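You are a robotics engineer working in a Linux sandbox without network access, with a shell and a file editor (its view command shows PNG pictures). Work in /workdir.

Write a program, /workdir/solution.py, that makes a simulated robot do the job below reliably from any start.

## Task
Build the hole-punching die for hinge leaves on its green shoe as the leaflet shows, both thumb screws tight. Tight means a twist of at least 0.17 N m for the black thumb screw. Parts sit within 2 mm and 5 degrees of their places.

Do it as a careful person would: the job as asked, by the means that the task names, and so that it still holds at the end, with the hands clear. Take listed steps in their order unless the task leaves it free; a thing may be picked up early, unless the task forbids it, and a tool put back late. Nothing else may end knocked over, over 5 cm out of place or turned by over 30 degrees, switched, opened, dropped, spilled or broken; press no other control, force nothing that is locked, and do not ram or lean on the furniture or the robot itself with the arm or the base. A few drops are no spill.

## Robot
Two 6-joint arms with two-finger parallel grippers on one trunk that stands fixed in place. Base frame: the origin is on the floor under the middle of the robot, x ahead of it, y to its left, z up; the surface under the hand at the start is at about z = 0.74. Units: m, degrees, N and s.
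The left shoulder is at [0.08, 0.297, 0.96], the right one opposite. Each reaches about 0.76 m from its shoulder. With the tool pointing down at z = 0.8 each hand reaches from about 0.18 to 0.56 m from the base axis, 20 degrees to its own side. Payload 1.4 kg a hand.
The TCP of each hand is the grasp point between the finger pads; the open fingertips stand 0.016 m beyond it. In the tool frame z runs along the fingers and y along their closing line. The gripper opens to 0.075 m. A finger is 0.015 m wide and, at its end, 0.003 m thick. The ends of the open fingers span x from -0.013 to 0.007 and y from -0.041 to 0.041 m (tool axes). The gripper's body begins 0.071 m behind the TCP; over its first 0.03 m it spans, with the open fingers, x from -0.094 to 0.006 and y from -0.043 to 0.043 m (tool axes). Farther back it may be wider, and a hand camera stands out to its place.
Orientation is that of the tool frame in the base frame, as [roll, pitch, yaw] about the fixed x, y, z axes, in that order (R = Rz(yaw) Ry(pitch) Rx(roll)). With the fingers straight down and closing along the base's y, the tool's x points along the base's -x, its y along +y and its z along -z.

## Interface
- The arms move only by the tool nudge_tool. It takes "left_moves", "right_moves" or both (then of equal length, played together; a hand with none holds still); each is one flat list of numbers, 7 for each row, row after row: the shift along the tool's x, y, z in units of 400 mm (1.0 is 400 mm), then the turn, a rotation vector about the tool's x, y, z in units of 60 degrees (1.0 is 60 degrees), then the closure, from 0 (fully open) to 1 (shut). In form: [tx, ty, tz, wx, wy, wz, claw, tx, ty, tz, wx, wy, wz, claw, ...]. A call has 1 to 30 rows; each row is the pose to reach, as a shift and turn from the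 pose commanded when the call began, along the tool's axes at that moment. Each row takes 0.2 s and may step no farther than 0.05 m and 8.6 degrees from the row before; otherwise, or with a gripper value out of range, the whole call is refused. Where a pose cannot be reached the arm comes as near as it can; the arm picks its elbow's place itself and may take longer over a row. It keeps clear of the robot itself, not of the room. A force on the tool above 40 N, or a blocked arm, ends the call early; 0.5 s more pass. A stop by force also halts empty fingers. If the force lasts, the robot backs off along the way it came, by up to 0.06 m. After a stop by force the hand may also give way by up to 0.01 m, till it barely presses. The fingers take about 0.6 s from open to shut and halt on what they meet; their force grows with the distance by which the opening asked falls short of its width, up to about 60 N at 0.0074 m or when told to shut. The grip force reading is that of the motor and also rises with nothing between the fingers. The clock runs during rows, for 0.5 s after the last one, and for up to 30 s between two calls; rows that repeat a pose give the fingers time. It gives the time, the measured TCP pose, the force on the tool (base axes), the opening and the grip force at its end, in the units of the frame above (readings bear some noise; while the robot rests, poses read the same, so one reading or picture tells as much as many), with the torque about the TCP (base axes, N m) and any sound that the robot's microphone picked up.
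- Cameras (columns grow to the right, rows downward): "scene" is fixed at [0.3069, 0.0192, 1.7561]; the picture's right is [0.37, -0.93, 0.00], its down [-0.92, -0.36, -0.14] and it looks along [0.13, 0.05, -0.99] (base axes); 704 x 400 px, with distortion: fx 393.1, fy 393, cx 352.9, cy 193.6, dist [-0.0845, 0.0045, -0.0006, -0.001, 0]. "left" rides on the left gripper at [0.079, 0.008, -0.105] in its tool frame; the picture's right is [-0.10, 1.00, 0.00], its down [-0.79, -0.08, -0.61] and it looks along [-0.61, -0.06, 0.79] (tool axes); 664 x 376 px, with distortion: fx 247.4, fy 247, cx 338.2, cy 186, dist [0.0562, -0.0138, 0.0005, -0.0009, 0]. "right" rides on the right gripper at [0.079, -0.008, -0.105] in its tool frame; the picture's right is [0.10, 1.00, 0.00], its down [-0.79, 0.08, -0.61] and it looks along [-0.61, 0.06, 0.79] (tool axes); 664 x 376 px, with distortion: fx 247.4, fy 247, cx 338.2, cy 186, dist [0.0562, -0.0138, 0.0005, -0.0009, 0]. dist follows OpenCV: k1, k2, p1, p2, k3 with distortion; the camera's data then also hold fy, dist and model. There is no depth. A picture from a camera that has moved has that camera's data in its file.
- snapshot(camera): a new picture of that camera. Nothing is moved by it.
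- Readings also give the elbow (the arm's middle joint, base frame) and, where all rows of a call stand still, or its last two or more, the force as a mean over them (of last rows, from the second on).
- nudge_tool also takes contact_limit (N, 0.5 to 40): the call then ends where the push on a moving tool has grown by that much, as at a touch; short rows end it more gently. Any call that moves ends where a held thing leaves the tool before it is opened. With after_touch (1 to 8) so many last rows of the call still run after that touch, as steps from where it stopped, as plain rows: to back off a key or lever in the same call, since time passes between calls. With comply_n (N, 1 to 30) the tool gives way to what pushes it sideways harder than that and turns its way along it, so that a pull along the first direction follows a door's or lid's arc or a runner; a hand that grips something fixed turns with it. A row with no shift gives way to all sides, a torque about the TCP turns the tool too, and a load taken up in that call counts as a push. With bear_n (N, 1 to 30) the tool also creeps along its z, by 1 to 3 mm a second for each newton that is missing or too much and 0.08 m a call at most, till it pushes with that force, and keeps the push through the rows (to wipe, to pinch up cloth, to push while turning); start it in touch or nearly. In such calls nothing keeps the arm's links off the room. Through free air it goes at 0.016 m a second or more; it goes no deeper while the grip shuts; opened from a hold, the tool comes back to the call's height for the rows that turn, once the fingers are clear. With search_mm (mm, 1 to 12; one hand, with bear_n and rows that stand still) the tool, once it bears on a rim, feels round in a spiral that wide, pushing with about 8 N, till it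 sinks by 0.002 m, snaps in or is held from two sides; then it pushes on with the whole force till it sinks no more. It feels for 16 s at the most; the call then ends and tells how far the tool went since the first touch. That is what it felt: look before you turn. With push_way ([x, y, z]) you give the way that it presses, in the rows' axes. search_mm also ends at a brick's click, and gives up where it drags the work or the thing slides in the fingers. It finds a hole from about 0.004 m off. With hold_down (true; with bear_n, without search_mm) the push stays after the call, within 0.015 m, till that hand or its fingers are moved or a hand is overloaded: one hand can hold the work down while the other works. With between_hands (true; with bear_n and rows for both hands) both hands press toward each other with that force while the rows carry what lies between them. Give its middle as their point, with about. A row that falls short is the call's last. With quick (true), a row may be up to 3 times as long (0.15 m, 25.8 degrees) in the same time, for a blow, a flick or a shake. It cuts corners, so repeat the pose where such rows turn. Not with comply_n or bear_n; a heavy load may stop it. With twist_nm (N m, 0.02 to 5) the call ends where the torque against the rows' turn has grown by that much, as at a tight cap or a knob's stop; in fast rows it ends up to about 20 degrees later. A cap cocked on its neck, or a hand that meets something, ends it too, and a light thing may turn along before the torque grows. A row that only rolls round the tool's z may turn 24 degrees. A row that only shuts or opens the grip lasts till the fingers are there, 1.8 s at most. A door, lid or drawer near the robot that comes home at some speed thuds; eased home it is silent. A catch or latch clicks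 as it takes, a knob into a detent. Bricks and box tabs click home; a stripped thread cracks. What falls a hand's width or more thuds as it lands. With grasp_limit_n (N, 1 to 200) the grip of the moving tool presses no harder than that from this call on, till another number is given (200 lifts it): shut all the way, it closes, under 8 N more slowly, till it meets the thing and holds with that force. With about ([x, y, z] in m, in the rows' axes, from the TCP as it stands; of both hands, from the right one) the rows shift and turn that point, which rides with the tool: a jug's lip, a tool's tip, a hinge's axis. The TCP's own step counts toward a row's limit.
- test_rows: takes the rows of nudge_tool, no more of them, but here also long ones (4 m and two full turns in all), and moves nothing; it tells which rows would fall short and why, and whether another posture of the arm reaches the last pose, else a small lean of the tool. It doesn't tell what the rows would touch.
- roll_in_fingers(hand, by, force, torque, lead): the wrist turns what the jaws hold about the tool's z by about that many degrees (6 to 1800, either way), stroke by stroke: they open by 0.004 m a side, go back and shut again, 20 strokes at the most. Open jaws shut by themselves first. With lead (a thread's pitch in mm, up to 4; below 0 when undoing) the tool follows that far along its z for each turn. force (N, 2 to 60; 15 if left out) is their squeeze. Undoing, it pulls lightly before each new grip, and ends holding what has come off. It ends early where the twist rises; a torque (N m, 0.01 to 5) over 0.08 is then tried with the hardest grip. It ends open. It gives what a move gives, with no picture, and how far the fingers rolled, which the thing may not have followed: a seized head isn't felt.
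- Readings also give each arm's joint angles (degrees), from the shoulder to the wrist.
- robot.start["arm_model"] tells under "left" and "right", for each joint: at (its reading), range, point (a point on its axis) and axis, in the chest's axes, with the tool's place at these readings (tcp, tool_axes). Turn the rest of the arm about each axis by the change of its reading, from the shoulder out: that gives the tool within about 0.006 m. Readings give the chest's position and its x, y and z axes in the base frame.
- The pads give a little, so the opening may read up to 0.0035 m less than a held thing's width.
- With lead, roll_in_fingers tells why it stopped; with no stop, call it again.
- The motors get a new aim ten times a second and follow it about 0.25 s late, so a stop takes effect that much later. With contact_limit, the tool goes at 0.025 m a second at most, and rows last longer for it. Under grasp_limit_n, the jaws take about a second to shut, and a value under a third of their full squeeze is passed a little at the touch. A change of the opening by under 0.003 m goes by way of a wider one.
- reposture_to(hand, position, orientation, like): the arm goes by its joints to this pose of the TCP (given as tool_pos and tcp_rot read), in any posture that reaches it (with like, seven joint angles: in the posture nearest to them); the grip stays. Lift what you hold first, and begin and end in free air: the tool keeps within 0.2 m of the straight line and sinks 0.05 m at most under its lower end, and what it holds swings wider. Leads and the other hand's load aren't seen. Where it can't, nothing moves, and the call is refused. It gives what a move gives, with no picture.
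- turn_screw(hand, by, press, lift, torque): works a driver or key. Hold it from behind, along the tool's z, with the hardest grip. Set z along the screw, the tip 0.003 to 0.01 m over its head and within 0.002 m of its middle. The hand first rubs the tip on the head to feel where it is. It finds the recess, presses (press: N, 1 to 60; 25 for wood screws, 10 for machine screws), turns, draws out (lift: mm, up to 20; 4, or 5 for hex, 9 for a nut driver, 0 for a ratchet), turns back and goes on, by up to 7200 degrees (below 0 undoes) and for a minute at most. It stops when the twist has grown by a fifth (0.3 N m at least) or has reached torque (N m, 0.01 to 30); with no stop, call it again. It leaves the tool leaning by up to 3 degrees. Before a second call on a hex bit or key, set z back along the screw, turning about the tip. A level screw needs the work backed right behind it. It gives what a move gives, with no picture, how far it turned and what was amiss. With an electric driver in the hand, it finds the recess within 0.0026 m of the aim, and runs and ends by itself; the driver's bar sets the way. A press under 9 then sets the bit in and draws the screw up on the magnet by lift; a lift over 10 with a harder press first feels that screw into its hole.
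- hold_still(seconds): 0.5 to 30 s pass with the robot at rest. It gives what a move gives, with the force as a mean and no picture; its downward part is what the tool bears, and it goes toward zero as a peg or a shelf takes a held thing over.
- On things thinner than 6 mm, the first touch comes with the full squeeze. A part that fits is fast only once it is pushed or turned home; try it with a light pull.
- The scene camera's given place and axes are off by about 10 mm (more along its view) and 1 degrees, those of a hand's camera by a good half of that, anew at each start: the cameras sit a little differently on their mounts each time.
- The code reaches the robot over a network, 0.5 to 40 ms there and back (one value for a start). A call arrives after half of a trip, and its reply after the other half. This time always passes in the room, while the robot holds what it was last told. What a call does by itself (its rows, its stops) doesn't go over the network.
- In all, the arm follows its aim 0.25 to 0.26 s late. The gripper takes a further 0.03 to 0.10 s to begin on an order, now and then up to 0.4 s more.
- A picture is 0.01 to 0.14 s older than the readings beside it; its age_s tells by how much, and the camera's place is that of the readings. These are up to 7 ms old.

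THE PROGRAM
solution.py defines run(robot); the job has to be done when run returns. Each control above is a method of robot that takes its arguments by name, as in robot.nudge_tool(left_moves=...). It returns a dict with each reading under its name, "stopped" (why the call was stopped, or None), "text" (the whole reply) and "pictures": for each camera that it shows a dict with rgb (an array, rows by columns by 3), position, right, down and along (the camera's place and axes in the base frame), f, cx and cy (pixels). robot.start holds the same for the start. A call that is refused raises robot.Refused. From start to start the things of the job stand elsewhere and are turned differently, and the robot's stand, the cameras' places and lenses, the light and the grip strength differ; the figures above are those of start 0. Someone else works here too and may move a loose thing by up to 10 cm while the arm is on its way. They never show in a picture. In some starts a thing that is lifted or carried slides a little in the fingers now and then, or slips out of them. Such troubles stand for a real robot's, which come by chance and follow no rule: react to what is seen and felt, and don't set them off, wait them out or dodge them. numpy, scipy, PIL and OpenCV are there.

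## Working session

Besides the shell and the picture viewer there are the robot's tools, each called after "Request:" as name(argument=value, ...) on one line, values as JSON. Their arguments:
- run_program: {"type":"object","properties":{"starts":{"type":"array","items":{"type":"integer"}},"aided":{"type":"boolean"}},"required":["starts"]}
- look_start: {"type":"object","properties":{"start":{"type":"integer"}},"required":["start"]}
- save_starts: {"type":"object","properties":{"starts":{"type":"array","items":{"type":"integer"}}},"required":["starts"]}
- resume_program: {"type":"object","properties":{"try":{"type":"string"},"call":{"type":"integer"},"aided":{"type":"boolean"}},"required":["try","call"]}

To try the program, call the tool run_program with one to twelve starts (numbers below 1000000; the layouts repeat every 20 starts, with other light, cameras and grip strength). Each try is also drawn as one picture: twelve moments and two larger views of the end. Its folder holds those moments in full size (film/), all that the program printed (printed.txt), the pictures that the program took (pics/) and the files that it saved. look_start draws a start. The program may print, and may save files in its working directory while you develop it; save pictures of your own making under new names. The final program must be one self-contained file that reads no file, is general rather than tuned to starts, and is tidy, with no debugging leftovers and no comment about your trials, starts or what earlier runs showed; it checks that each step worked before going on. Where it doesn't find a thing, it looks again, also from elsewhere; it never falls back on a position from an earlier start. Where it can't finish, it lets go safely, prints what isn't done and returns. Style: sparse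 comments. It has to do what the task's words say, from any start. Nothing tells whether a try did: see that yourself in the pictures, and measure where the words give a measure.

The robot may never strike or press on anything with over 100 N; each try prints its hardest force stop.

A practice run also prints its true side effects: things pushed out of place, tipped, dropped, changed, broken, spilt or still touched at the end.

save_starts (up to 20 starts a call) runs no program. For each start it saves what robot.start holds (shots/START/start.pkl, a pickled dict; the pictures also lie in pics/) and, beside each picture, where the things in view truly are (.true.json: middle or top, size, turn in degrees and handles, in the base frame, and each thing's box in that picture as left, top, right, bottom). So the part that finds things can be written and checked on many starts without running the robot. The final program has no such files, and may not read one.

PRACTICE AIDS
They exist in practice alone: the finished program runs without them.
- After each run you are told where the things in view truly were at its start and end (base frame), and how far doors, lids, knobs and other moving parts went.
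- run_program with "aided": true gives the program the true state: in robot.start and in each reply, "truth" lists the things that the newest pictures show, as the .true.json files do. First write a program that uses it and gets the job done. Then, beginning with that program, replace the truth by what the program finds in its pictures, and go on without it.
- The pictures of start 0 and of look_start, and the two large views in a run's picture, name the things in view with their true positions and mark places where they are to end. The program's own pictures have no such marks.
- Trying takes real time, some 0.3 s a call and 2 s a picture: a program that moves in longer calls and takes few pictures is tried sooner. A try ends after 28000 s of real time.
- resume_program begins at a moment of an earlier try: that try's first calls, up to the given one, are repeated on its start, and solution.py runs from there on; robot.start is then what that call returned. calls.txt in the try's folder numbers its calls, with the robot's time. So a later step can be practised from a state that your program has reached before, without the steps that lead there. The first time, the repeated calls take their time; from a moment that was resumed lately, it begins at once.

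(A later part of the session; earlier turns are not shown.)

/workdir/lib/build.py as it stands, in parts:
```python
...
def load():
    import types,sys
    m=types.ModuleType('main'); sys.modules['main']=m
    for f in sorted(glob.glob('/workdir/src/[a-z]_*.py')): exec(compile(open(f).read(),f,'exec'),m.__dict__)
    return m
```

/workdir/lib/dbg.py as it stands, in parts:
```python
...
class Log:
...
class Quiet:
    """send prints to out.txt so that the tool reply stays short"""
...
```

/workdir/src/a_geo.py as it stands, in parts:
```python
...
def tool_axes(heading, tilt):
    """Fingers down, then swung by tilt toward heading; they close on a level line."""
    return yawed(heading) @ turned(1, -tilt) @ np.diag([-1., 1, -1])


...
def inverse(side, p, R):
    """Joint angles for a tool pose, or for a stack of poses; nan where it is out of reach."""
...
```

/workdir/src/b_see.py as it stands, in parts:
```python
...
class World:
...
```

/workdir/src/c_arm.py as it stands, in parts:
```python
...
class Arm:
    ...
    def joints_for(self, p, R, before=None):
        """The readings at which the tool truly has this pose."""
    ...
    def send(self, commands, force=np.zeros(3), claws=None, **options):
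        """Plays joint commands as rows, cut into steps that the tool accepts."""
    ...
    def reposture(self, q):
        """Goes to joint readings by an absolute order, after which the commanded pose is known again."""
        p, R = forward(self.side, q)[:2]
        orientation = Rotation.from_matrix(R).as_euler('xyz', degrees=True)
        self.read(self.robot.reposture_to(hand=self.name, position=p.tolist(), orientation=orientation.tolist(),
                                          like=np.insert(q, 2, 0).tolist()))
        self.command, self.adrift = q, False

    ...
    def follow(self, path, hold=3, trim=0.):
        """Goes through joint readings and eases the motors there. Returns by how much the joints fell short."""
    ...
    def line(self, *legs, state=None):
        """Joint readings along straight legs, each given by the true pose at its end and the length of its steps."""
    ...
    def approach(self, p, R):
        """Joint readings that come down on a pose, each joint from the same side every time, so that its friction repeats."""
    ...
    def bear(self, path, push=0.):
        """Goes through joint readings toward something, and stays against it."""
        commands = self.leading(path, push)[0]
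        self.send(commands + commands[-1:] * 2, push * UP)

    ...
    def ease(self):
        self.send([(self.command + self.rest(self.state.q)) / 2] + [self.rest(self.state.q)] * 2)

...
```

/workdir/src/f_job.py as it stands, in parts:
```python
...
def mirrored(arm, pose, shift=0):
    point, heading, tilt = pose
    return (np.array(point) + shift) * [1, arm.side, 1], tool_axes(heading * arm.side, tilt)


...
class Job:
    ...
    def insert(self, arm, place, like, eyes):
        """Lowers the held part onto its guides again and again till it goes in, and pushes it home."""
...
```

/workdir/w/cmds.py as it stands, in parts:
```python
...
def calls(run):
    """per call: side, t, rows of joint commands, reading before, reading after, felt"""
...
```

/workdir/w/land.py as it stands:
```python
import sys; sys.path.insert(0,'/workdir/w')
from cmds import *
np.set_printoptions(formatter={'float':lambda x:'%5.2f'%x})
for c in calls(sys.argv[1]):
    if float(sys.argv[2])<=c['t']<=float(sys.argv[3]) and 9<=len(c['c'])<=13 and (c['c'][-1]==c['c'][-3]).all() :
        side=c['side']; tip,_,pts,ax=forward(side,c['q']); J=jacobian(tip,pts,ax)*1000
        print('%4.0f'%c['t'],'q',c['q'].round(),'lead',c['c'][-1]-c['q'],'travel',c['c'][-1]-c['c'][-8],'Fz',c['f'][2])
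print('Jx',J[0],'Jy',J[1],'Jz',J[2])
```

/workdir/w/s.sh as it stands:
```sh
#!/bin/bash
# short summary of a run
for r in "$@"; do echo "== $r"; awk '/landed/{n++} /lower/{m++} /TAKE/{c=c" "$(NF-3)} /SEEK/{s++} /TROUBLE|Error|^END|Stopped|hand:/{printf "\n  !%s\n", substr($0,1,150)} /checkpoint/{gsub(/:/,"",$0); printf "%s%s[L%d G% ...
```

View /workdir/w/a.png

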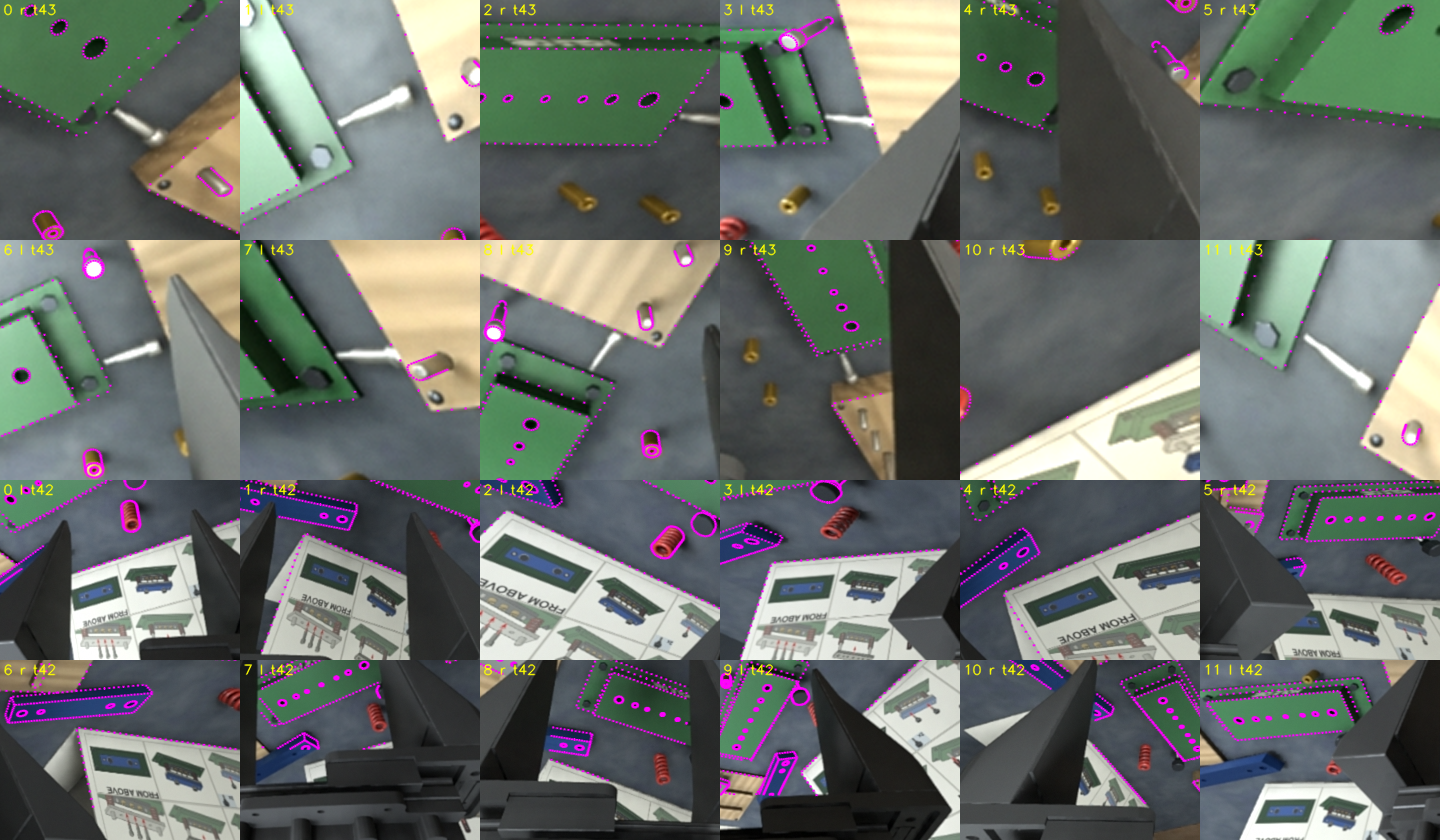

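```bash
cd /workdir; ls runs | tr '\n' ' '; du -sh runs; df -h /workdir | tail -1; ls shots shots/13 shots/13/pics; python - <<'E'
import json,glob
f=glob.glob('/workdir/shots/13/pics/*scene*.true.json')[0]
d=json.load(open(f)); print(type(d), list(d)[:5] if isinstance(d,dict) else d[:2])
for k in d:
    if isinstance(d[k],list): print(d[k][:3])
E
ls w/*.py | tr '\n' ' '
```

```text
002_start1 003_start0 004_start0 005_start0 005_start13 005_start4 006_start0 006_start7 007_start0 007_start1 007_start2 008_start0 008_start6 009_start0 009_start13 010_start0 011_start0 012_start0 013_start0 014_start0 015_start5 016_start1 016_start12 016_start17 016_start7 017_start20 017_start22 017_start23 017_start25 017_start29 017_start31 017_start33 017_start36 017_start38 017_start39 018_start0 019_start0 019_start5 020_start5 021_start5 022_start4 022_start5 023_start1 023_start13 023_start18 023_start19 023_start4 023_start7 3.1G	runs
/dev/vda        252G  4.6G   77G   6% /
shots:
0
1
10
11
12
13
14
15
16
17
18
19
2
3
4
5
6
7
8
9

shots/13:
pics
start.pkl

shots/13/pics:
000_left.json
000_left.png
000_left.true.json
000_right.json
000_right.png
000_right.true.json
000_scene.json
000_scene.png
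000_scene.true.json
<class 'dict'> ['time_s', 'things']
[{'name': 'guide pillar', 'centre': [0.435, 0.38, 0.794], 'size': [0.012, 0.012, 0.092], 'yaw': -90.0, 'tilt': 0, 'foot_top_z': [0.748, 0.84], 'box': [323, 138, 327, 147]}, {'name': 'dowel', 'centre': [0.435, 0.27, 0.766], 'size': [0.008, 0.008, 0.036], 'yaw': -90.0, 'tilt': 0, 'foot_top_z': [0.748, 0.784]}, {'name': 'red die spring', 'centre': [0.299, 0.13, 0.763], 'size': [0.023, 0.023, 0.046], 'yaw': -79.0, 'tilt': 0, 'foot_top_z': [0.74, 0.786], 'box': [288, 197, 299, 217]}]
w/ck.py w/cmds.py w/det.py w/dev_solution.py w/e1.py w/e2.py w/e3.py w/ekf0.py w/err.py w/err2.py w/finger.py w/finger2.py w/kin0.py w/land.py w/lay.py w/lead.py w/map.py w/off.py w/ortho.py w/plan0.py w/plan1.py w/prof.py w/rect.py w/selfc.py w/selfc2.py w/shoe.py w/steps.py w/t.py w/v.py w/x1.py 
```

```bash
cd /workdir; python - <<'E'
import json,glob,numpy as np
for s in range(20):
    T={}
    for f in glob.glob(f'/workdir/shots/{s}/pics/*.true.json'):
        for t in json.load(open(f))['things']: T[t['name'],tuple(t['centre'])]=t
    T=list(T.values())
    pil=min([t['centre'] for t in T if t['name']=='guide pillar'],key=lambda c:c[1])
    o=f'{s:2d} n={len(T)} shoe {pil[0]-.03:.3f} {pil[1]-.295:.3f} '
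    for t in T:
        if t['name']=='blue top plate' or t.get('tilt',0)>2 or ('plate' in t['name'] and t['centre'][2]<.755): o+=f"| {t['name'][-9:]} {t['centre']} y{t['yaw']:.0f} t{t['tilt']:.0f} {t.get('foot_top_z')}"
    print(o)
print(sorted({t['name'] for t in T}))
E
python w/map.py 2>&1 | tail -3; cat w/map.py | head -30
```

```text
 0 n=16 shoe 0.505 0.025 | top plate [0.57, -0.114, 0.754] y-99 t2 [0.743, 0.765]
 1 n=16 shoe 0.505 0.075 | ole punch [0.544, 0.231, 0.745] y-106 t85 [0.735, 0.755]| top plate [0.346, -0.005, 0.747] y-80 t0 [0.74, 0.755]
 2 n=16 shoe 0.505 -0.025 | top plate [0.59, -0.125, 0.752] y65 t3 [0.74, 0.764]
 3 n=16 shoe 0.505 -0.125 | top plate [0.627, -0.472, 0.754] y19 t4 [0.74, 0.769]
 4 n=16 shoe 0.555 -0.075 | top plate [0.429, -0.153, 0.747] y97 t0 [0.74, 0.755]
 5 n=16 shoe 0.405 -0.075 | top plate [0.292, -0.156, 0.747] y-81 t0 [0.74, 0.755]
 6 n=16 shoe 0.405 -0.125 | top plate [0.492, -0.294, 0.758] y-121 t7 [0.74, 0.776]
 7 n=16 shoe 0.455 0.025 | top plate [0.579, -0.141, 0.752] y-81 t13 [0.74, 0.764]
 8 n=16 shoe 0.505 -0.075 | top plate [0.574, -0.32, 0.765] y74 t0 [0.758, 0.773]
 9 n=16 shoe 0.505 0.025 | top plate [0.337, -0.218, 0.752] y-106 t12 [0.74, 0.763]
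10 n=16 shoe 0.505 -0.075 | top plate [0.333, -0.199, 0.747] y-87 t0 [0.74, 0.755]
11 n=16 shoe 0.455 -0.125 | top plate [0.574, -0.406, 0.76] y9 t14 [0.74, 0.779]
12 n=16 shoe 0.405 -0.125 | top plate [0.496, -0.442, 0.764] y-113 t10 [0.743, 0.786]
13 n=16 shoe 0.405 0.025 | ole punch [0.465, 0.297, 0.76] y100 t16 [0.739, 0.782]| top plate [0.284, -0.064, 0.75] y42 t2 [0.74, 0.76]
14 n=16 shoe 0.455 0.075 | top plate [0.304, -0.085, 0.747] y90 t0 [0.74, 0.755]
15 n=16 shoe 0.505 -0.075 | top plate [0.579, -0.307, 0.765] y91 t0 [0.758, 0.773]
16 n=16 shoe 0.455 -0.075 | top plate [0.506, -0.281, 0.763] y92 t7 [0.745, 0.781]
17 n=16 shoe 0.505 0.075 | top plate [0.628, -0.183, 0.753] y87 t12 [0.74, 0.765]
18 n=16 shoe 0.405 -0.025 | ole punch [0.433, 0.124, 0.745] y-180 t85 [0.735, 0.755]| top plate [0.553, -0.351, 0.753] y-132 t4 [0.74, 0.765]
19 n=16 shoe 0.455 0.075 | top plate [0.566, -0.184, 0.766] y87 t2 [0.758, 0.774]
['black die plate', 'black thumb screw', 'blue top plate', 'dowel', 'gold die bush', 'guide pillar', 'hole punch', 'red die spring', 'silver punch plate']
import sys; sys.path.insert(0,'/workdir/lib'); sys.path.insert(0,'/workdir/w')
from dbg import *
import json,glob
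def layout(i):
    T={}
    for f in glob.glob(f'/workdir/shots/{i}/pics/*.true.json'):
        for t in json.load(open(f))['things']: T[t['name'],tuple(t['centre'])]=t
    return list(T.values())
COL={'pillar':(120,120,120),'dowel':(160,160,160),'spring':(255,0,0),'bush':(220,170,0),'punch':(0,160,160),'screw':(0,0,0),'die plate':(40,40,40),'punch plate':(190,190,200),'top plate':(0,0,255)}
if __name__=='__main__':
  ims=[]
  for i in range(20):
    T=layout(i); im=np.full((260,400,3),255,np.uint8); S=400
    px=lambda x,y:(int(200-y*S),int(260-(x-.15)*S))
    pil=min([t['centre'] for t in T if t['name']=='guide pillar'],key=lambda c:c[1]); sh=np.array([pil[0]-.03,pil[1]-.295])
    def box(c,hx,hy,col,yaw=0,th=1):
        P=(corners((-hx,hx),(-hy,hy),(0,))[[0,1,3,2]]@yawed(yaw).T)[:,:2]+c[:2]
        cv2.polylines(im,[np.array([px(*p) for p in P])],True,col,th)
    box(sh,.04,.098,(0,160,0)); box(sh,.05,.125,(0,160,0)); box(sh+[-.02,.283],.075,.105,(160,100,0)); box(sh+[-.056,-.266],.11,.095,(160,100,0))
    for t in T:
        k=NAMES.get(t['name']); c=np.array(t['centre'])
        if k is None: print(i,t); continue
        if 'plate' in k: box(c,t['size'][0]/2,t['size'][1]/2,COL[k],t['yaw'],1+(t['tilt']>0))
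        else: cv2.circle(im,px(*c[:2]),max(2,int(SHAPES[k].radius*S)),COL[k],-1 if t['tilt']<3 else 1)
        if t['tilt']>0: cv2.putText(im,str(t['tilt']),px(*c[:2]),0,.4,(255,0,255))
    cv2.putText(im,f'{i} n={len(T)}',(3,14),0,.5,(0,0,0)); cv2.rectangle(im,(0,0),(399,259),(0,0,0))
    ims.append(im)
  grid(ims,4)
```

```bash
cd /workdir; w/s.sh 023_start1 023_start4 023_start7 023_start18 023_start19 | grep -v '!' | cut -c1-700; grep -A60 "checkpoint dowel at -46" runs/023_start7/out.txt | cut -c1-130 | head -75
```

```text
== 023_start1
survey[L0 G0 S1] dowel[L5 G1 0.78] dowel[L6 G2 1.23] dieP[L10 G1 11.73] bush[L14 G1 3.84] bush[L2 G1 5.37] bush[L3 G1 5.34] pillar[L1 G1 0.51] pillar[L3 G2 1.21] spring[L1 G1 1.56] spring[L1 G2 1.99] 
== 023_start4
survey[L0 G0 S1] dowel[L2 G2 3.43] dowel[L4 G1 5.93] dieP[L7 G1 5.90] bush[L2 G1 4.91] bush[L1 G1 5.58] bush[L1 G2 10.72] pillar[L5 G1 2.73] pillar[L5 G1 6.15] spring[L1 G2 2.38] spring[L1 G2 1.44] punchP[L2 G2 6.28] punch[L1 G1 7.55] 
== 023_start7
survey[L0 G0] dowel[L7 G1 0.80] dowel[L6 G2 1.39] dieP[L5 G1 5.99] bush[L8 G1 3.05] bush[L6 G1 3.17] bush[L4 G1 3.63] pillar[L4 G1 0.52] pillar[L8 G1 1.47] spring[L2 G1 1.39] spring[L1 G1 1.97] punchP[L2 G1 6.92] punch[L1 G1 4.96] punch[L6 G6 4.96 4.96 5.11 5.09 5.09] 
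punch[L2 G1 5.94 6.16] 
== 023_start18
survey[L0 G0 S21] dowel[L2 G3 0.70] dowel[L3 G2 1.57] dieP[L2 G2 3.21] bush[L1 G1 2.81] bush[L1 G1 3.21] bush[L1 G1 3.73] pillar[L2 G2 0.43] pillar[L3 G1 1.65] spring[L1 G2 1.05] spring[L1 G2 2.37] punchP[L4 G1 3.17] punch[L3 G1 3.95] punch[L6 G5 4.16 4.19 4.21 4.37 4.38] 
== 023_start19
survey[L0 G0 S16] dowel[L4 G1 0.77] dowel[L3 G1 1.12] dieP[L5 G1 7.80] bush[L2 G1 3.00] bush[L3 G1 4.99] 
bush[L2 G10 13.70 3.85 4.23 3.43 S17] 
pillar[L1 G3 0.42 1.37 S1] pillar[L2 G3 0.78] spring[L1 G1 1.05] 
spring[L1 G4 1.29 13.78 S1] punchP[L2 G1 8.03] punch[L1 G1 4.04] punch[L2 G1 4.06] punch[L5 G1 5.92] topP[L1 G2 4.16] screw[L2 G1 1.85] screw[L1 G1 1.88] 
screw[L0 G1] 
[checkpoint dowel at -46 mm: call 110 t=194.1 cpu=43]
 194 TAKE die plate [ 0.37  -0.242  0.758] lean 0.4 arm 1 cost 5.99 0.95 tilt 15.21
 198    look [0.75] die plate [ 0.37  -0.241  0.758] lean 0.3
 202    lower [-0.3 -0.0 -0.4]
 202    look [0.75] die plate [ 0.37  -0.242  0.758] lean 0.3
 203    grip 39.70
 203  PUT cost 1.01 True foot [ 6.6 -0.  17.6] axis [14.8 -0. ] sd [0.5 0.2 0.5]
 218    look [0.76 0.70] foot [ 6.6  0.  17.5] axis [14.9 -0.1] sd [0.1 0.1 0.2]
 221    landed [-1.9  0.6 -0.0] 0.39 aim [ 0.0  0.0  0.0]
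 223    landed [ 2.0  0.8 -0.2] 0.25 aim [ 0.0  0.0  0.0]
 226    landed [ 0.1 -0.4 -0.1] 0.47 aim [ 0.0  0.0  0.0]
 227    pressed [ 0.1 -0.0 -0.0] 0.39 [ 1.3  0.8  3.9]
 228    look [0.73 0.69] foot [ 6.7  0.  17.5] axis [15. -0.] sd [0.1 0.1 0.2]
 228    seen [ 1.5 -1.4 -0.3] 0.26
 231    landed [ 0.9 -0.2 -0.1] 0.52 aim [ 0.0  0.2 -0.1]
 233    pressed [ 0.9  0.2 -0.1] 0.53 [-3.6 -3.2  2.2]
 234    look [0.74 0.69] foot [ 6.7  0.1 17.4] axis [15.   0.1] sd [0.1 0.1 0.2]
 234    seen [ 1.4 -0.5 -0.2] 0.26
 236    landed [-0.4 -0.4  0.2] 2.37 aim [-0.1  0.2 -0.1]
 238    pressed [-1.6 -0.1  0.0] 8.93 [ 1.0  0.5 -1.1]
 241    pushed [ 0.0 -0.7 -0.3] [  2.5   1.8  11.4]
 245    look [0.72 0.69] die plate [0.459 0.026 0.762] lean 0.5
 245    left at [-0.0 -0.6 -0.3] 0.48
[checkpoint die plate at 0 mm: call 144 t=245.2 cpu=47]
 245 TAKE bush [0.284 0.134 0.74 ] lean 0.4 arm 0 cost 3.05 0.05 tilt 7.28
 258    look [0.77] bush [0.285 0.133 0.74 ] lean 0.3
 261    lower [-1.0 -0.4  0.9]
 261    look [0.70] bush [0.285 0.133 0.74 ] lean 0.2
 263    grip 12.80
 263  PUT cost 0.10 True foot [ 4.2  0.  28.4] axis [7.2 0. ] sd [0.7 0.2 0.5]
 274    look [0.69 0.70] foot [ 4.5  0.  27.4] axis [ 6.7 -0. ] sd [0.2 0.1 0.3]
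 277    landed [-1.3  1.0  0.0] -0.45 aim [ 0.0  0.0  0.0]
 279    pressed [-1.2  0.9  0.0] -0.78 [ 0.8 -0.1  8.5]
 280    look [0.69 0.70] foot [ 4. -0. 28.] axis [ 6.2 -0.1] sd [0.2 0.1 0.3]
 280    seen [-0.9  2.0  0.0] -0.43
 283    landed [-3.3  1.0  0.0] 0.65 aim [-0.0 -0.0 -0.0]
 285    landed [ 4.2 -0.7  0.0] 0.63 aim [-0.0 -0.0 -0.0]
 288    landed [ 1.0  0.1  0.0] 0.94 aim [-0.0 -0.0 -0.0]
 289    pressed [ 0.8 -0.1  0.0] 0.54 [ 3.4 -2.0  9.8]
 290    look [0.76 0.64] foot [ 4.2 -0.1 27.9] axis [ 6.8 -0.2] sd [0.2 0.2 0.3]
 290    seen [ 1.6  1.1  0.0] 0.67
 293    landed [ 0.5 -0.8  0.0] 1.42 aim [-0.0 -0.0 -0.0]
 294    pressed [ 0.5 -0.7  0.0] 1.14 [ 2.0 -0.8  7.8]
 296    look [0.75 0.70] foot [ 4.3 -0.1 28. ] axis [ 7.3 -0.1] sd [0.2 0.2 0.3]
 296    seen [ 1.4 -0.2  0.0] 0.77
 298    landed [-3.5  1.4  0.0] 1.58 aim [-0.1  0.1 -0.0]
 300    landed [ 1.4 -0.4  0.0] 1.62 aim [-0.1  0.1 -0.0]
 302    pressed [ 1.7 -0.4  0.0] 1.49 [-3.8  2.8  6.2]
 303    look [0.82 0.74] foot [ 4.5 -0.1 28. ] axis [ 7.8 -0.1] sd [0.2 0.2 0.3]
 303    seen [ 1.9  0.2  0.0] 0.93
 306    landed [ 0.2 -0.8  0.0] 1.82 aim [-0.1  0.1 -0.0]
 307    pressed [-0.8 -0.4  0.0] 10.10 [ 0.5  0.0  4.6]
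 310    pushed [ 1.0  1.4 -0.4] [ 0.7 -1.5 12.9]
 314    look [0.72 0.70] bush [0.459 0.026 0.761] lean 1.4
 314    left at [ 0.2 -0.1 -0.7] 1.37
[checkpoint bush at 0 mm: call 189 t=314.1 cpu=53]
 314 TAKE bush [0.398 0.085 0.74 ] lean 0.2 arm 0 cost 3.17 0.05 tilt 0.18
 319    look [0.78] bush [0.398 0.086 0.74 ] lean 0.2
 322    lower [ 1.0  0.4  0.3]
 322    look [0.75] bush [0.398 0.086 0.74 ] lean 0.2
 324    grip 13.00
```

```bash
cd /workdir; grep -l search_mm runs/*/calls.txt | head; python w/land.py 023_start7 215 460 | cut -c1-190; python - <<'E'
import sys; sys.path.insert(0,'/workdir/w')
from cmds import *
np.set_printoptions(formatter={'float':lambda x:'%6.2f'%x})
for c in calls('023_start7'):
    if 282<c['t']<289:
        print('t',c['t'],'q0',c['q0'],'c0-q0',c['c0']-c['q0']); print(c['c']-c['q']); print('end q',c['q'])
E
```

```text
 221 q [40.00 61.00 52.00 56.00 79.00 -50.00] lead [ 0.28  0.24  0.93 -1.93  0.82  0.46] travel [ 1.30  4.24  1.10 -3.38  3.37  2.51] Fz 0.23
 223 q [40.00 61.00 52.00 56.00 79.00 -50.00] lead [ 0.36  0.72  0.11 -0.75  0.70  0.51] travel [ 1.30  4.24  2.68 -3.38  3.37  2.51] Fz -0.12
 226 q [40.00 61.00 53.00 56.00 79.00 -50.00] lead [ 0.31  0.54  0.44 -1.19  0.68  0.52] travel [ 1.30  4.23  2.68 -3.38  3.37  2.51] Fz 1.24
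 231 q [40.00 61.00 53.00 55.00 79.00 -50.00] lead [ 0.36  0.56  0.27 -1.02  0.48  0.44] travel [ 1.30  4.23  2.68 -3.38  3.37  2.51] Fz 0.27
 236 q [40.00 60.00 54.00 55.00 79.00 -51.00] lead [ 0.51  0.76 -0.32 -0.57  0.93  0.87] travel [ 1.30  4.23  2.68 -3.39  3.37  2.51] Fz -1.51
 277 q [33.00 61.00 54.00 60.00 87.00  3.00] lead [ 0.41  2.08 -0.14 -0.60  0.51  0.32] travel [ 1.44  4.22  2.64 -3.53  2.97  2.51] Fz 4.02
 283 q [33.00 62.00 52.00 63.00 87.00  3.00] lead [ 0.35  1.67  0.45 -1.60  0.77  0.44] travel [ 1.44  4.23  2.65 -3.50  2.98  2.51] Fz 3.56
 285 q [33.00 63.00 50.00 63.00 87.00  2.00] lead [ 0.49  1.50  0.71 -0.79  0.48  0.47] travel [ 1.44  4.23  2.65 -3.48  2.99  2.51] Fz 3.5
 288 q [33.00 62.00 51.00 62.00 87.00  2.00] lead [ 0.63  1.51  0.82 -0.91  0.80  0.61] travel [ 1.44  4.22  2.65 -3.50  2.98  2.51] Fz 2.62
 293 q [34.00 61.00 54.00 60.00 87.00  3.00] lead [ 0.50  1.39  0.89 -0.83  0.48  0.51] travel [ 1.44  4.22  2.65 -3.51  2.98  2.51] Fz 1.18
 298 q [34.00 60.00 56.00 59.00 87.00  3.00] lead [ 0.48  1.88 -0.14 -0.74  0.69  0.57] travel [ 1.44  4.21  2.65 -3.52  2.98  2.51] Fz 2.87
 300 q [33.00 60.00 55.00 58.00 87.00  3.00] lead [ 0.51  2.19 -0.70  0.22  0.58  0.51] travel [ 1.44  4.21  2.65 -3.51  2.98  2.51] Fz 2.6
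 306 q [34.00 59.00 57.00 57.00 87.00  3.00] lead [ 0.47  1.76  0.19 -0.37  0.57  0.47] travel [ 1.44  4.20  2.65 -3.53  2.98  2.51] Fz 1.38
 332 q [34.00 60.00 57.00 65.00 87.00 -42.00] lead [ 0.36  1.94 -0.09 -0.33  0.63  0.57] travel [ 1.46  4.16  2.68 -3.57  2.81  2.47] Fz 3.05
 337 q [34.00 61.00 54.00 67.00 87.00 -41.00] lead [ 0.54  1.37  0.91 -0.90  0.78  0.44] travel [ 1.46  4.17  2.68 -3.54  2.81  2.47] Fz 2.03
 342 q [34.00 61.00 54.00 67.00 88.00 -42.00] lead [ 0.44  1.59  0.40 -1.00  0.55  0.67] travel [ 1.46  4.17  2.68 -3.54  2.81  2.47] Fz 2.3
 345 q [34.00 61.00 54.00 67.00 88.00 -41.00] lead [ 0.49  2.12 -0.73 -0.01  0.45  0.42] travel [ 1.46  4.18  2.68 -3.53  2.81  2.47] Fz 2.11
 350 q [34.00 62.00 53.00 68.00 88.00 -41.00] lead [ 0.53  1.81  0.06 -0.34  0.51  0.71] travel [ 1.46  4.18  2.68 -3.53  2.82  2.47] Fz 1.64
 355 q [34.00 62.00 54.00 67.00 88.00 -41.00] lead [ 0.55  1.62  0.15 -0.27  0.75  0.64] travel [ 1.46  4.17  2.68 -3.53  2.81  2.47] Fz 1.25
 393 q [38.00 55.00 64.00 48.00 83.00 -32.00] lead [ 0.42  1.71  0.95 -1.71  0.83  0.59] travel [ 1.37  4.20  2.79 -3.52  3.33  2.42] Fz 4.82
 396 q [38.00 56.00 63.00 48.00 83.00 -32.00] lead [ 0.40  1.62  0.99 -1.36  0.93  0.56] travel [ 1.37  4.21  2.79 -3.52  3.33  2.42] Fz 4.34
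 401 q [38.00 56.00 63.00 49.00 83.00 -32.00] lead [ 0.40  1.33  1.47 -1.58  0.69  0.38] travel [ 1.37  4.21  2.79 -3.51  3.33  2.42] Fz 5.39
 407 q [38.00 56.00 64.00 48.00 84.00 -32.00] lead [ 0.35  1.79  0.01 -0.25  0.66  0.61] travel [ 1.37  4.21  2.79 -3.51  3.33  2.42] Fz 1.28
 443 q [26.00 45.00 72.00 57.00 88.00  5.00] lead [ 0.44  1.73 -0.00 -0.65  0.72  0.44] travel [ 1.34  4.00  1.10 -3.35  2.86  2.37] Fz 3.24
 445 q [26.00 45.00 71.00 57.00 88.00  5.00] lead [ 0.44  1.86 -0.18 -0.99  0.89  0.51] travel [ 1.34  4.01  1.10 -3.34  2.86  2.37] Fz 3.61
 447 q [26.00 46.00 70.00 58.00 88.00  5.00] lead [ 0.41  1.50  0.48 -0.79  0.88  0.57] travel [ 1.34  4.01  1.10 -3.33  2.87  2.37] Fz 3.31
 450 q [26.00 46.00 70.00 57.00 88.00  5.00] lead [ 0.44  1.22  0.60 -0.93  0.87  0.50] travel [ 1.34  4.01  1.10 -3.34  2.86  2.37] Fz 1.44
Jx [-3.46 -1.83 -4.71 -3.83  1.27 -0.27] Jy [-6.82  0.87  2.25  1.83  2.61 -0.72] Jz [-0.00 -7.30 -3.98  0.32 -0.19  0.04]
t 282.8 q0 [ 33.20  60.70  54.10  60.30  87.20   2.80] c0-q0 [  0.11  -0.12   0.16  -0.18   0.17  -0.02]
[[  0.34   1.15  -2.11   1.38  -0.51  -1.07]
 [ -1.09  -2.55  -2.20   1.90  -2.21  -2.07]
 [ -1.09  -2.55  -2.20   1.90  -2.21  -2.07]
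 [  0.05   0.85  -0.37  -0.05  -0.25  -0.16]
 [  0.25   1.12  -0.10  -0.57   0.43   0.24]
 [  0.35   1.40   0.17  -1.08   0.77   0.44]
 [  0.35   1.67   0.45  -1.60   0.77   0.44]
 [  0.35   1.67   0.45  -1.60   0.77   0.44]
 [  0.35   1.67   0.45  -1.60   0.77   0.44]]
end q [ 33.40  62.20  51.50  62.60  86.90   2.60]
t 285.2 q0 [ 33.40  62.20  51.50  62.60  86.90   2.60] c0-q0 [  0.35   1.67   0.45  -1.60   0.77   0.44]
[[ -0.45   1.01  -1.90   2.21   0.48  -1.04]
 [ -0.96  -2.73  -1.94   2.70  -2.51  -2.04]
 [ -0.96  -2.73  -1.94   2.70  -2.51  -2.04]
 [  0.19   0.68  -0.12   0.74  -0.55  -0.13]
 [  0.39   0.95   0.16   0.23   0.14   0.27]
 [  0.49   1.23   0.43  -0.28   0.48   0.47]
 [  0.49   1.50   0.71  -0.79   0.48   0.47]
 [  0.49   1.50   0.71  -0.79   0.48   0.47]
 [  0.49   1.50   0.71  -0.79   0.48   0.47]]
end q [ 33.20  63.20  49.60  62.60  87.20   2.50]
t 287.5 q0 [ 33.20  63.20  49.60  62.60  87.20   2.50] c0-q0 [  0.49   1.50   0.71  -0.79   0.48   0.47]
[[  0.62  -2.14  -0.21   2.07  -0.47  -0.89]
 [ -0.81  -2.72  -1.83   2.59  -2.18  -1.90]
 [ -0.81  -2.72  -1.83   2.59  -2.18  -1.90]
 [  0.33   0.68  -0.01   0.64  -0.22   0.01]
 [  0.53   0.96   0.27   0.12   0.46   0.41]
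 [  0.63   1.23   0.54  -0.39   0.80   0.61]
 [  0.63   1.51   0.82  -0.91   0.80   0.61]
 [  0.63   1.51   0.82  -0.91   0.80   0.61]
 [  0.63   1.51   0.82  -0.91   0.80   0.61]]
end q [ 33.20  62.20  51.40  61.80  86.90   2.50]
```

```bash
cd /workdir; cat > solution.py <<'E'
import sys; sys.path.insert(0,'/workdir/lib')
from dbg import *
def run(robot):
    np.set_printoptions(formatter={'float':lambda x:'%5.2f'%x})
    robot=Log(robot)
    with Quiet():
        w=World(); arm=Arm(robot,w,'right'); L=Arm(robot,w,'left')
        L.reposture(L.joints_for(*mirrored(L,PARK)).q)
        arm.reposture(arm.joints_for(np.array([.40,-.1,.95]),tool_axes(0,0)).q)
        p,R=np.array([.47,0,.90]),tool_axes(35,7.5)
        arm.follow(arm.line((p+.02*UP,R,.02)),2)
        def step(j,d,n=2):
            q=arm.state.q.copy(); c=arm.command.copy(); c[j]+=d
            arm.send([c]*n); print('j%d %+.2f'%(j+1,d),'dq',arm.state.q-q,'lead',arm.command-arm.state.q)
        arm.bear(arm.approach(p,R)); print('q',arm.state.q,'lead',arm.command-arm.state.q)
        for d in (-.1,-.1,-.2,-.2,-.3,-.5,1.2,.3,.3,.2,.2,.1,.1): step(3,d)
        for d in (.1,.1,.2,.3,-1.0,-.3,-.2,-.2,-.1): step(4,d)
        for d in (.05,.05,.1,.1,.2,-.7,-.2,-.1,-.1,-.05): step(0,d)
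        arm.ease(); print('ease',arm.command-arm.state.q)
        for d in (.8,.3,.3,.2,.2,.1,.1,.5,-2,-.5,-.3,-.3): step(1,d)
        for d in (.5,.2,.2,.2,.2,.1,.1,.5): step(2,d)
E
```

```text
(no output)
```

Request:
run_program(starts=[7,1])

```text
start 7: the program crashed; ended at 2 s after 2 calls; force stops 0; side effects: none; picture: runs/024_start7/film.png
truly, at the start (base frame, m): guide pillar middle [0.485, 0.38, 0.794], turned -90.0 degrees; dowel middle [0.485, 0.27, 0.766], turned -90.0 degrees; red die spring middle [0.331, -0.075, 0.763], turned 151.0 degrees; guide pillar middle [0.485, 0.32, 0.794], turned -90.0 degrees; dowel middle [0.485, 0.225, 0.766], turned -90.0 degrees; red die spring middle [0.558, 0.074, 0.763], turned -164.0 degrees; black die plate middle [0.37, -0.245, 0.763], turned -90.0 degrees; gold die bush middle [0.269, -0.27, 0.749], turned -157.0 degrees; hole punch middle [0.256, 0.305, 0.76], turned -60.0 degrees; gold die bush middle [0.279, 0.129, 0.749], turned 82.0 degrees; hole punch middle [0.323, 0.141, 0.76], turned 178.0 degrees; gold die bush middle [0.393, 0.083, 0.749], turned -36.0 degrees; hole punch middle [0.319, -0.023, 0.76], turned 173.0 degrees; silver punch plate middle [0.442, -0.243, 0.763], turned -100.0 degrees; blue top plate middle [0.579, -0.141, 0.752], turned -81.0 degrees; black thumb screw middle [0.502, 0.108, 0.764], turned -140.0 degrees
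truly, at the end (base frame, m): guide pillar middle [0.485, 0.38, 0.794], turned -90.0 degrees; dowel middle [0.485, 0.27, 0.766], turned -90.0 degrees; red die spring middle [0.331, -0.075, 0.763], turned 151.0 degrees; guide pillar middle [0.485, 0.32, 0.794], turned -90.0 degrees; dowel middle [0.485, 0.225, 0.766], turned -90.0 degrees; red die spring middle [0.558, 0.074, 0.763], turned -164.0 degrees; black die plate middle [0.37, -0.245, 0.763], turned -90.0 degrees; gold die bush middle [0.269, -0.27, 0.749], turned -157.0 degrees; hole punch middle [0.256, 0.305, 0.76], turned -60.0 degrees; gold die bush middle [0.279, 0.129, 0.749], turned 82.0 degrees; hole punch middle [0.323, 0.141, 0.76], turned 178.0 degrees; gold die bush middle [0.393, 0.083, 0.749], turned -36.0 degrees; hole punch middle [0.319, -0.023, 0.76], turned 173.0 degrees; silver punch plate middle [0.442, -0.243, 0.763], turned -100.0 degrees; blue top plate middle [0.579, -0.141, 0.752], turned -81.0 degrees; black thumb screw middle [0.502, 0.108, 0.764], turned -140.0 degrees
Traceback (most recent call last):
  File "solution.py", line 11, in run
    arm.follow(arm.line((p+.02*UP,R,.02)),2)
               ~~~~~~~~^^^^^^^^^^^^^^^^^^
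  File "/workdir/src/c_arm.py", line 268, in line
    state = self.joints_for(p0 + (p - p0) * t, R0 @ rot(w * t), state)
  File "/workdir/src/c_arm.py", line 143, in joints_for
    raise Trouble('a pose is out of reach')
main.Trouble: a pose is out of reach

start 1: the program crashed; ended at 2 s after 2 calls; force stops 0; side effects: none; picture: runs/024_start1/film.png
truly, at the start (base frame, m): guide pillar middle [0.535, 0.43, 0.794], turned -90.0 degrees; dowel middle [0.535, 0.32, 0.766], turned -90.0 degrees; red die spring middle [0.412, -0.059, 0.763], turned -103.0 degrees; guide pillar middle [0.535, 0.37, 0.794], turned -90.0 degrees; dowel middle [0.535, 0.275, 0.766], turned -90.0 degrees; red die spring middle [0.61, 0.448, 0.763], turned 81.0 degrees; black die plate middle [0.413, -0.189, 0.763], turned -90.0 degrees; gold die bush middle [0.45, 0.246, 0.749], turned -152.0 degrees; hole punch middle [0.329, 0.395, 0.76], turned -32.0 degrees; gold die bush middle [0.621, 0.061, 0.749], turned 54.0 degrees; hole punch middle [0.551, 0.04, 0.765], turned -52.0 degrees; gold die bush middle [0.313, -0.121, 0.749], turned 12.0 degrees; hole punch middle [0.544, 0.231, 0.745], turned -106.0 degrees; silver punch plate middle [0.506, -0.193, 0.763], turned -82.0 degrees; blue top plate middle [0.346, -0.005, 0.747], turned -80.0 degrees; black thumb screw middle [0.387, 0.159, 0.759], turned 117.0 degrees
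truly, at the end (base frame, m): dowel middle [0.535, 0.32, 0.766], turned -90.0 degrees; red die spring middle [0.412, -0.059, 0.763], turned -103.0 degrees; dowel middle [0.535, 0.275, 0.766], turned -90.0 degrees; black die plate middle [0.413, -0.189, 0.763], turned -90.0 degrees; gold die bush middle [0.45, 0.246, 0.749], turned -152.0 degrees; hole punch middle [0.329, 0.395, 0.76], turned -32.0 degrees; gold die bush middle [0.621, 0.061, 0.749], turned 54.0 degrees; hole punch middle [0.551, 0.04, 0.765], turned -52.0 degrees; gold die bush middle [0.313, -0.121, 0.749], turned 12.0 degrees; hole punch middle [0.544, 0.231, 0.745], turned -106.0 degrees; silver punch plate middle [0.506, -0.193, 0.763], turned -82.0 degrees; blue top plate middle [0.346, -0.005, 0.747], turned -80.0 degrees; black thumb screw middle [0.387, 0.159, 0.759], turned 117.0 degrees; black thumb screw middle [0.708, 0.409, 0.759], turned -135.0 degrees; leaflet middle [0.803, -0.035, 0.873], turned -76.0 degrees
Traceback (most recent call last):
  File "solution.py", line 11, in run
    arm.follow(arm.line((p+.02*UP,R,.02)),2)
               ~~~~~~~~^^^^^^^^^^^^^^^^^^
  File "/workdir/src/c_arm.py", line 268, in line
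    state = self.joints_for(p0 + (p - p0) * t, R0 @ rot(w * t), state)
  File "/workdir/src/c_arm.py", line 143, in joints_for
    raise Trouble('a pose is out of reach')
main.Trouble: a pose is out of reach
```

```bash
cd /workdir; sed -i 's/np.array(\[.47,0,.90\])/np.array([.44,-.03,.88])/' solution.py; python - <<'E'
import sys; sys.path.insert(0,'/workdir/lib')
from dbg import *
print(inverse(-1,np.array([.44,-.03,.90]),tool_axes(35,7.5)),inverse(-1,np.array([.44,-.03,.88]),tool_axes(35,7.5)),inverse(-1,np.array([.40,-.1,.95]),tool_axes(0,0)))
E
```

```text
[35.377 51.628 47.561 73.311 90.049  0.374] [35.377 51.349 52.617 68.535 90.049  0.374] [27.512 37.756 61.099 81.146 90.    27.512]
```

Request:
run_program(starts=[7])

```text
start 7: the program ran to its end; ended at 57 s after 57 calls; force stops 0; side effects: none; picture: runs/025_start7/film.png
truly, at the start (base frame, m): guide pillar middle [0.485, 0.38, 0.794], turned -90.0 degrees; dowel middle [0.485, 0.27, 0.766], turned -90.0 degrees; red die spring middle [0.331, -0.075, 0.763], turned 151.0 degrees; guide pillar middle [0.485, 0.32, 0.794], turned -90.0 degrees; dowel middle [0.485, 0.225, 0.766], turned -90.0 degrees; red die spring middle [0.558, 0.074, 0.763], turned -164.0 degrees; black die plate middle [0.37, -0.245, 0.763], turned -90.0 degrees; gold die bush middle [0.269, -0.27, 0.749], turned -157.0 degrees; hole punch middle [0.256, 0.305, 0.76], turned -60.0 degrees; gold die bush middle [0.279, 0.129, 0.749], turned 82.0 degrees; hole punch middle [0.323, 0.141, 0.76], turned 178.0 degrees; gold die bush middle [0.393, 0.083, 0.749], turned -36.0 degrees; hole punch middle [0.319, -0.023, 0.76], turned 173.0 degrees; silver punch plate middle [0.442, -0.243, 0.763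], turned -100.0 degrees; blue top plate middle [0.579, -0.141, 0.752], turned -81.0 degrees; black thumb screw middle [0.502, 0.108, 0.764], turned -140.0 degrees
truly, at the end (base frame, m): guide pillar middle [0.485, 0.38, 0.794], turned -90.0 degrees; dowel middle [0.485, 0.27, 0.766], turned -90.0 degrees; red die spring middle [0.331, -0.075, 0.763], turned 151.0 degrees; guide pillar middle [0.485, 0.32, 0.794], turned -90.0 degrees; dowel middle [0.485, 0.225, 0.766], turned -90.0 degrees; red die spring middle [0.558, 0.074, 0.763], turned -164.0 degrees; black die plate middle [0.37, -0.245, 0.763], turned -90.0 degrees; gold die bush middle [0.269, -0.27, 0.749], turned -157.0 degrees; hole punch middle [0.256, 0.305, 0.76], turned -60.0 degrees; gold die bush middle [0.279, 0.129, 0.749], turned 82.0 degrees; hole punch middle [0.323, 0.141, 0.76], turned 178.0 degrees; gold die bush middle [0.393, 0.083, 0.749], turned -36.0 degrees; hole punch middle [0.319, -0.023, 0.76], turned 173.0 degrees; silver punch plate middle [0.442, -0.243, 0.763], turned -100.0 degrees; blue top plate middle [0.579, -0.141, 0.752], turned -81.0 degrees; black thumb screw middle [0.502, 0.108, 0.764], turned -140.0 degrees
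```

```bash
cd /workdir; cat runs/025_start7/out.txt
```

```text
q [35.51 50.44 53.04 67.52 90.10  0.70] lead [ 0.39  1.46  0.15 -0.28  0.75  0.42]
j4 -0.10 dq [-0.01  0.22 -0.01  0.03  0.01  0.06] lead [ 0.40  1.24  0.16 -0.41  0.74  0.35]
j4 -0.10 dq [ 0.00  0.01  0.00 -0.01  0.00  0.00] lead [ 0.40  1.23  0.16 -0.50  0.74  0.35]
j4 -0.20 dq [ 0.04  0.19 -0.01  0.00 -0.01  0.02] lead [ 0.36  1.04  0.17 -0.71  0.75  0.34]
j4 -0.20 dq [ 0.00  0.24 -0.02 -0.05 -0.01 -0.06] lead [ 0.36  0.80  0.18 -0.86  0.76  0.40]
j4 -0.30 dq [ 0.02 -0.03  0.01 -0.77 -0.00  0.01] lead [ 0.34  0.82  0.17 -0.39  0.76  0.40]
j4 -0.50 dq [ 0.02  0.02 -0.01 -0.12  0.03  0.07] lead [ 0.32  0.80  0.18 -0.77  0.73  0.33]
j4 +1.20 dq [-0.00 -0.01  0.01  0.01  0.00 -0.00] lead [ 0.32  0.81  0.16  0.42  0.73  0.33]
j4 +0.30 dq [-0.00  0.02 -0.02  0.07 -0.01 -0.07] lead [ 0.32  0.78  0.19  0.65  0.74  0.39]
j4 +0.30 dq [-0.02 -0.01  0.68 -0.01  0.00 -0.01] lead [ 0.34  0.80 -0.49  0.96  0.74  0.40]
j4 +0.20 dq [-0.00  0.01 -0.01  0.27  0.00 -0.00] lead [ 0.35  0.79 -0.48  0.89  0.74  0.40]
j4 +0.20 dq [-0.00 -0.02  0.05 -0.03  0.00 -0.00] lead [ 0.35  0.81 -0.53  1.12  0.74  0.40]
j4 +0.10 dq [ 0.02  0.01 -0.03  0.67 -0.01  0.01] lead [ 0.33  0.81 -0.50  0.54  0.75  0.40]
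j4 +0.10 dq [ 0.04  0.04 -0.05  0.31  0.02 -0.02] lead [ 0.29  0.76 -0.45  0.33  0.72  0.41]
j5 +0.10 dq [ 0.03  0.00 -0.01 -0.01  0.06  0.01] lead [ 0.26  0.76 -0.45  0.34  0.76  0.40]
j5 +0.10 dq [ 0.01 -0.01 -0.01 -0.00 -0.00  0.00] lead [ 0.25  0.77 -0.44  0.34  0.87  0.40]
j5 +0.20 dq [-0.02  0.00 -0.00 -0.00  0.11 -0.01] lead [ 0.27  0.77 -0.44  0.34  0.96  0.41]
j5 +0.30 dq [ 0.01  0.04 -0.05 -0.01  0.63  0.00] lead [ 0.26  0.72 -0.40  0.35  0.63  0.40]
j5 -1.00 dq [ 0.02 -0.00  0.01  0.03 -0.03  0.07] lead [ 0.25  0.73 -0.41  0.32 -0.34  0.33]
j5 -0.30 dq [ 0.01 -0.03  0.03 -0.01 -0.10  0.00] lead [ 0.24  0.76 -0.43  0.33 -0.54  0.33]
j5 -0.20 dq [-0.05  0.07 -0.04  0.15 -0.09 -0.02] lead [ 0.29  0.70 -0.39  0.18 -0.65  0.35]
j5 -0.20 dq [ 0.02  0.00 -0.01 -0.01  0.02  0.00] lead [ 0.27  0.69 -0.38  0.18 -0.87  0.35]
j5 -0.10 dq [ 0.01 -0.01 -0.01 -0.00 -0.00  0.00] lead [ 0.26  0.70 -0.38  0.18 -0.97  0.34]
j1 +0.05 dq [-0.01 -0.00 -0.08  0.04 -0.40 -0.00] lead [ 0.32  0.71 -0.30  0.15 -0.57  0.35]
j1 +0.05 dq [ 0.02  0.00 -0.00 -0.00 -0.01  0.01] lead [ 0.35  0.70 -0.29  0.15 -0.56  0.34]
j1 +0.10 dq [ 0.03 -0.00 -0.08  0.12 -0.01  0.01] lead [ 0.42  0.71 -0.21  0.03 -0.56  0.33]
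j1 +0.10 dq [ 0.01 -0.01 -0.00  0.01 -0.00  0.01] lead [ 0.51  0.72 -0.21  0.03 -0.55  0.32]
j1 +0.20 dq [ 0.28  0.00  0.02  0.02  0.00 -0.01] lead [ 0.42  0.72 -0.23  0.01 -0.56  0.33]
j1 -0.70 dq [-0.20  0.03  0.02 -0.01  0.00 -0.00] lead [-0.07  0.69 -0.25  0.02 -0.56  0.33]
j1 -0.20 dq [-0.10  0.00 -0.00 -0.01 -0.00  0.00] lead [-0.17  0.69 -0.24  0.02 -0.56  0.33]
j1 -0.10 dq [-0.01  0.00 -0.00 -0.00  0.00 -0.01] lead [-0.26  0.69 -0.24  0.02 -0.56  0.34]
j1 -0.10 dq [-0.03  0.00 -0.00 -0.00 -0.02 -0.01] lead [-0.33  0.69 -0.24  0.03 -0.55  0.34]
j1 -0.05 dq [-0.01  0.00  0.00  0.02  0.00 -0.00] lead [-0.37  0.68 -0.24  0.01 -0.55  0.34]
ease [-0.07 -0.36  0.33 -0.24 -0.11 -0.05]
j2 +0.80 dq [-0.03  0.03  0.01 -0.02 -0.07 -0.08] lead [-0.04  0.41  0.33 -0.22 -0.04  0.02]
j2 +0.30 dq [-0.03  0.02  0.08 -0.21 -0.05 -0.01] lead [-0.01  0.69  0.25 -0.01  0.01  0.03]
j2 +0.30 dq [-0.00  0.01  0.02  0.00  0.00 -0.00] lead [-0.01  0.98  0.23 -0.01  0.01  0.03]
j2 +0.20 dq [ 0.06  0.44 -0.03  0.10  0.10  0.02] lead [-0.07  0.74  0.26 -0.12 -0.10  0.01]
j2 +0.20 dq [ 0.02  0.01  0.00 -0.00 -0.00 -0.03] lead [-0.09  0.93  0.25 -0.11 -0.10  0.04]
j2 +0.10 dq [-0.00  0.01  0.00 -0.01  0.01  0.07] lead [-0.09  1.02  0.25 -0.11 -0.10 -0.03]
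j2 +0.10 dq [ 0.05 -0.01  0.19 -0.10 -0.01  0.02] lead [-0.14  1.13  0.06 -0.01 -0.09 -0.05]
j2 +0.50 dq [-0.04  0.04  0.03 -0.01  0.00 -0.05] lead [-0.10  1.59  0.04  0.00 -0.09 -0.00]
j2 -2.00 dq [ 0.04 -0.10 -0.00  0.00  0.00  0.05] lead [-0.14 -0.31  0.04  0.00 -0.09 -0.05]
j2 -0.50 dq [-0.02 -0.01 -0.02  0.09  0.00  0.02] lead [-0.12 -0.80  0.06 -0.09 -0.09 -0.07]
j2 -0.30 dq [-0.08 -0.02  0.17 -0.13 -0.11 -0.09] lead [-0.04 -1.08 -0.11  0.04  0.02  0.02]
j2 -0.30 dq [ 0.05 -0.01 -0.01  0.00  0.04  0.01] lead [-0.08 -1.37 -0.11  0.03 -0.03  0.01]
j3 +0.50 dq [-0.03 -0.03  0.14  0.00 -0.03 -0.01] lead [-0.05 -1.34  0.25  0.03 -0.00  0.02]
j3 +0.20 dq [ 0.05 -0.07  0.69 -0.16  0.10  0.05] lead [-0.11 -1.27 -0.25  0.19 -0.10 -0.04]
j3 +0.20 dq [-0.08  0.01  0.01  0.00 -0.08 -0.06] lead [-0.02 -1.28 -0.05  0.19 -0.02  0.02]
j3 +0.20 dq [-0.02 -0.01 -0.00  0.00 -0.03 -0.01] lead [-0.00 -1.27  0.15  0.18  0.01  0.03]
j3 +0.20 dq [-0.01 -0.02  0.37 -0.00  0.00 -0.00] lead [ 0.01 -1.25 -0.02  0.19  0.01  0.04]
j3 +0.10 dq [-0.01 -0.03  0.03 -0.01  0.00 -0.00] lead [ 0.02 -1.22  0.04  0.20  0.01  0.04]
j3 +0.10 dq [ 0.01 -0.00  0.01  0.01 -0.00  0.00] lead [ 0.01 -1.22  0.14  0.19  0.01  0.04]
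j3 +0.50 dq [ 0.05 -0.01  0.01  0.02  0.11  0.02] lead [-0.04 -1.21  0.62  0.17 -0.10  0.02]
```

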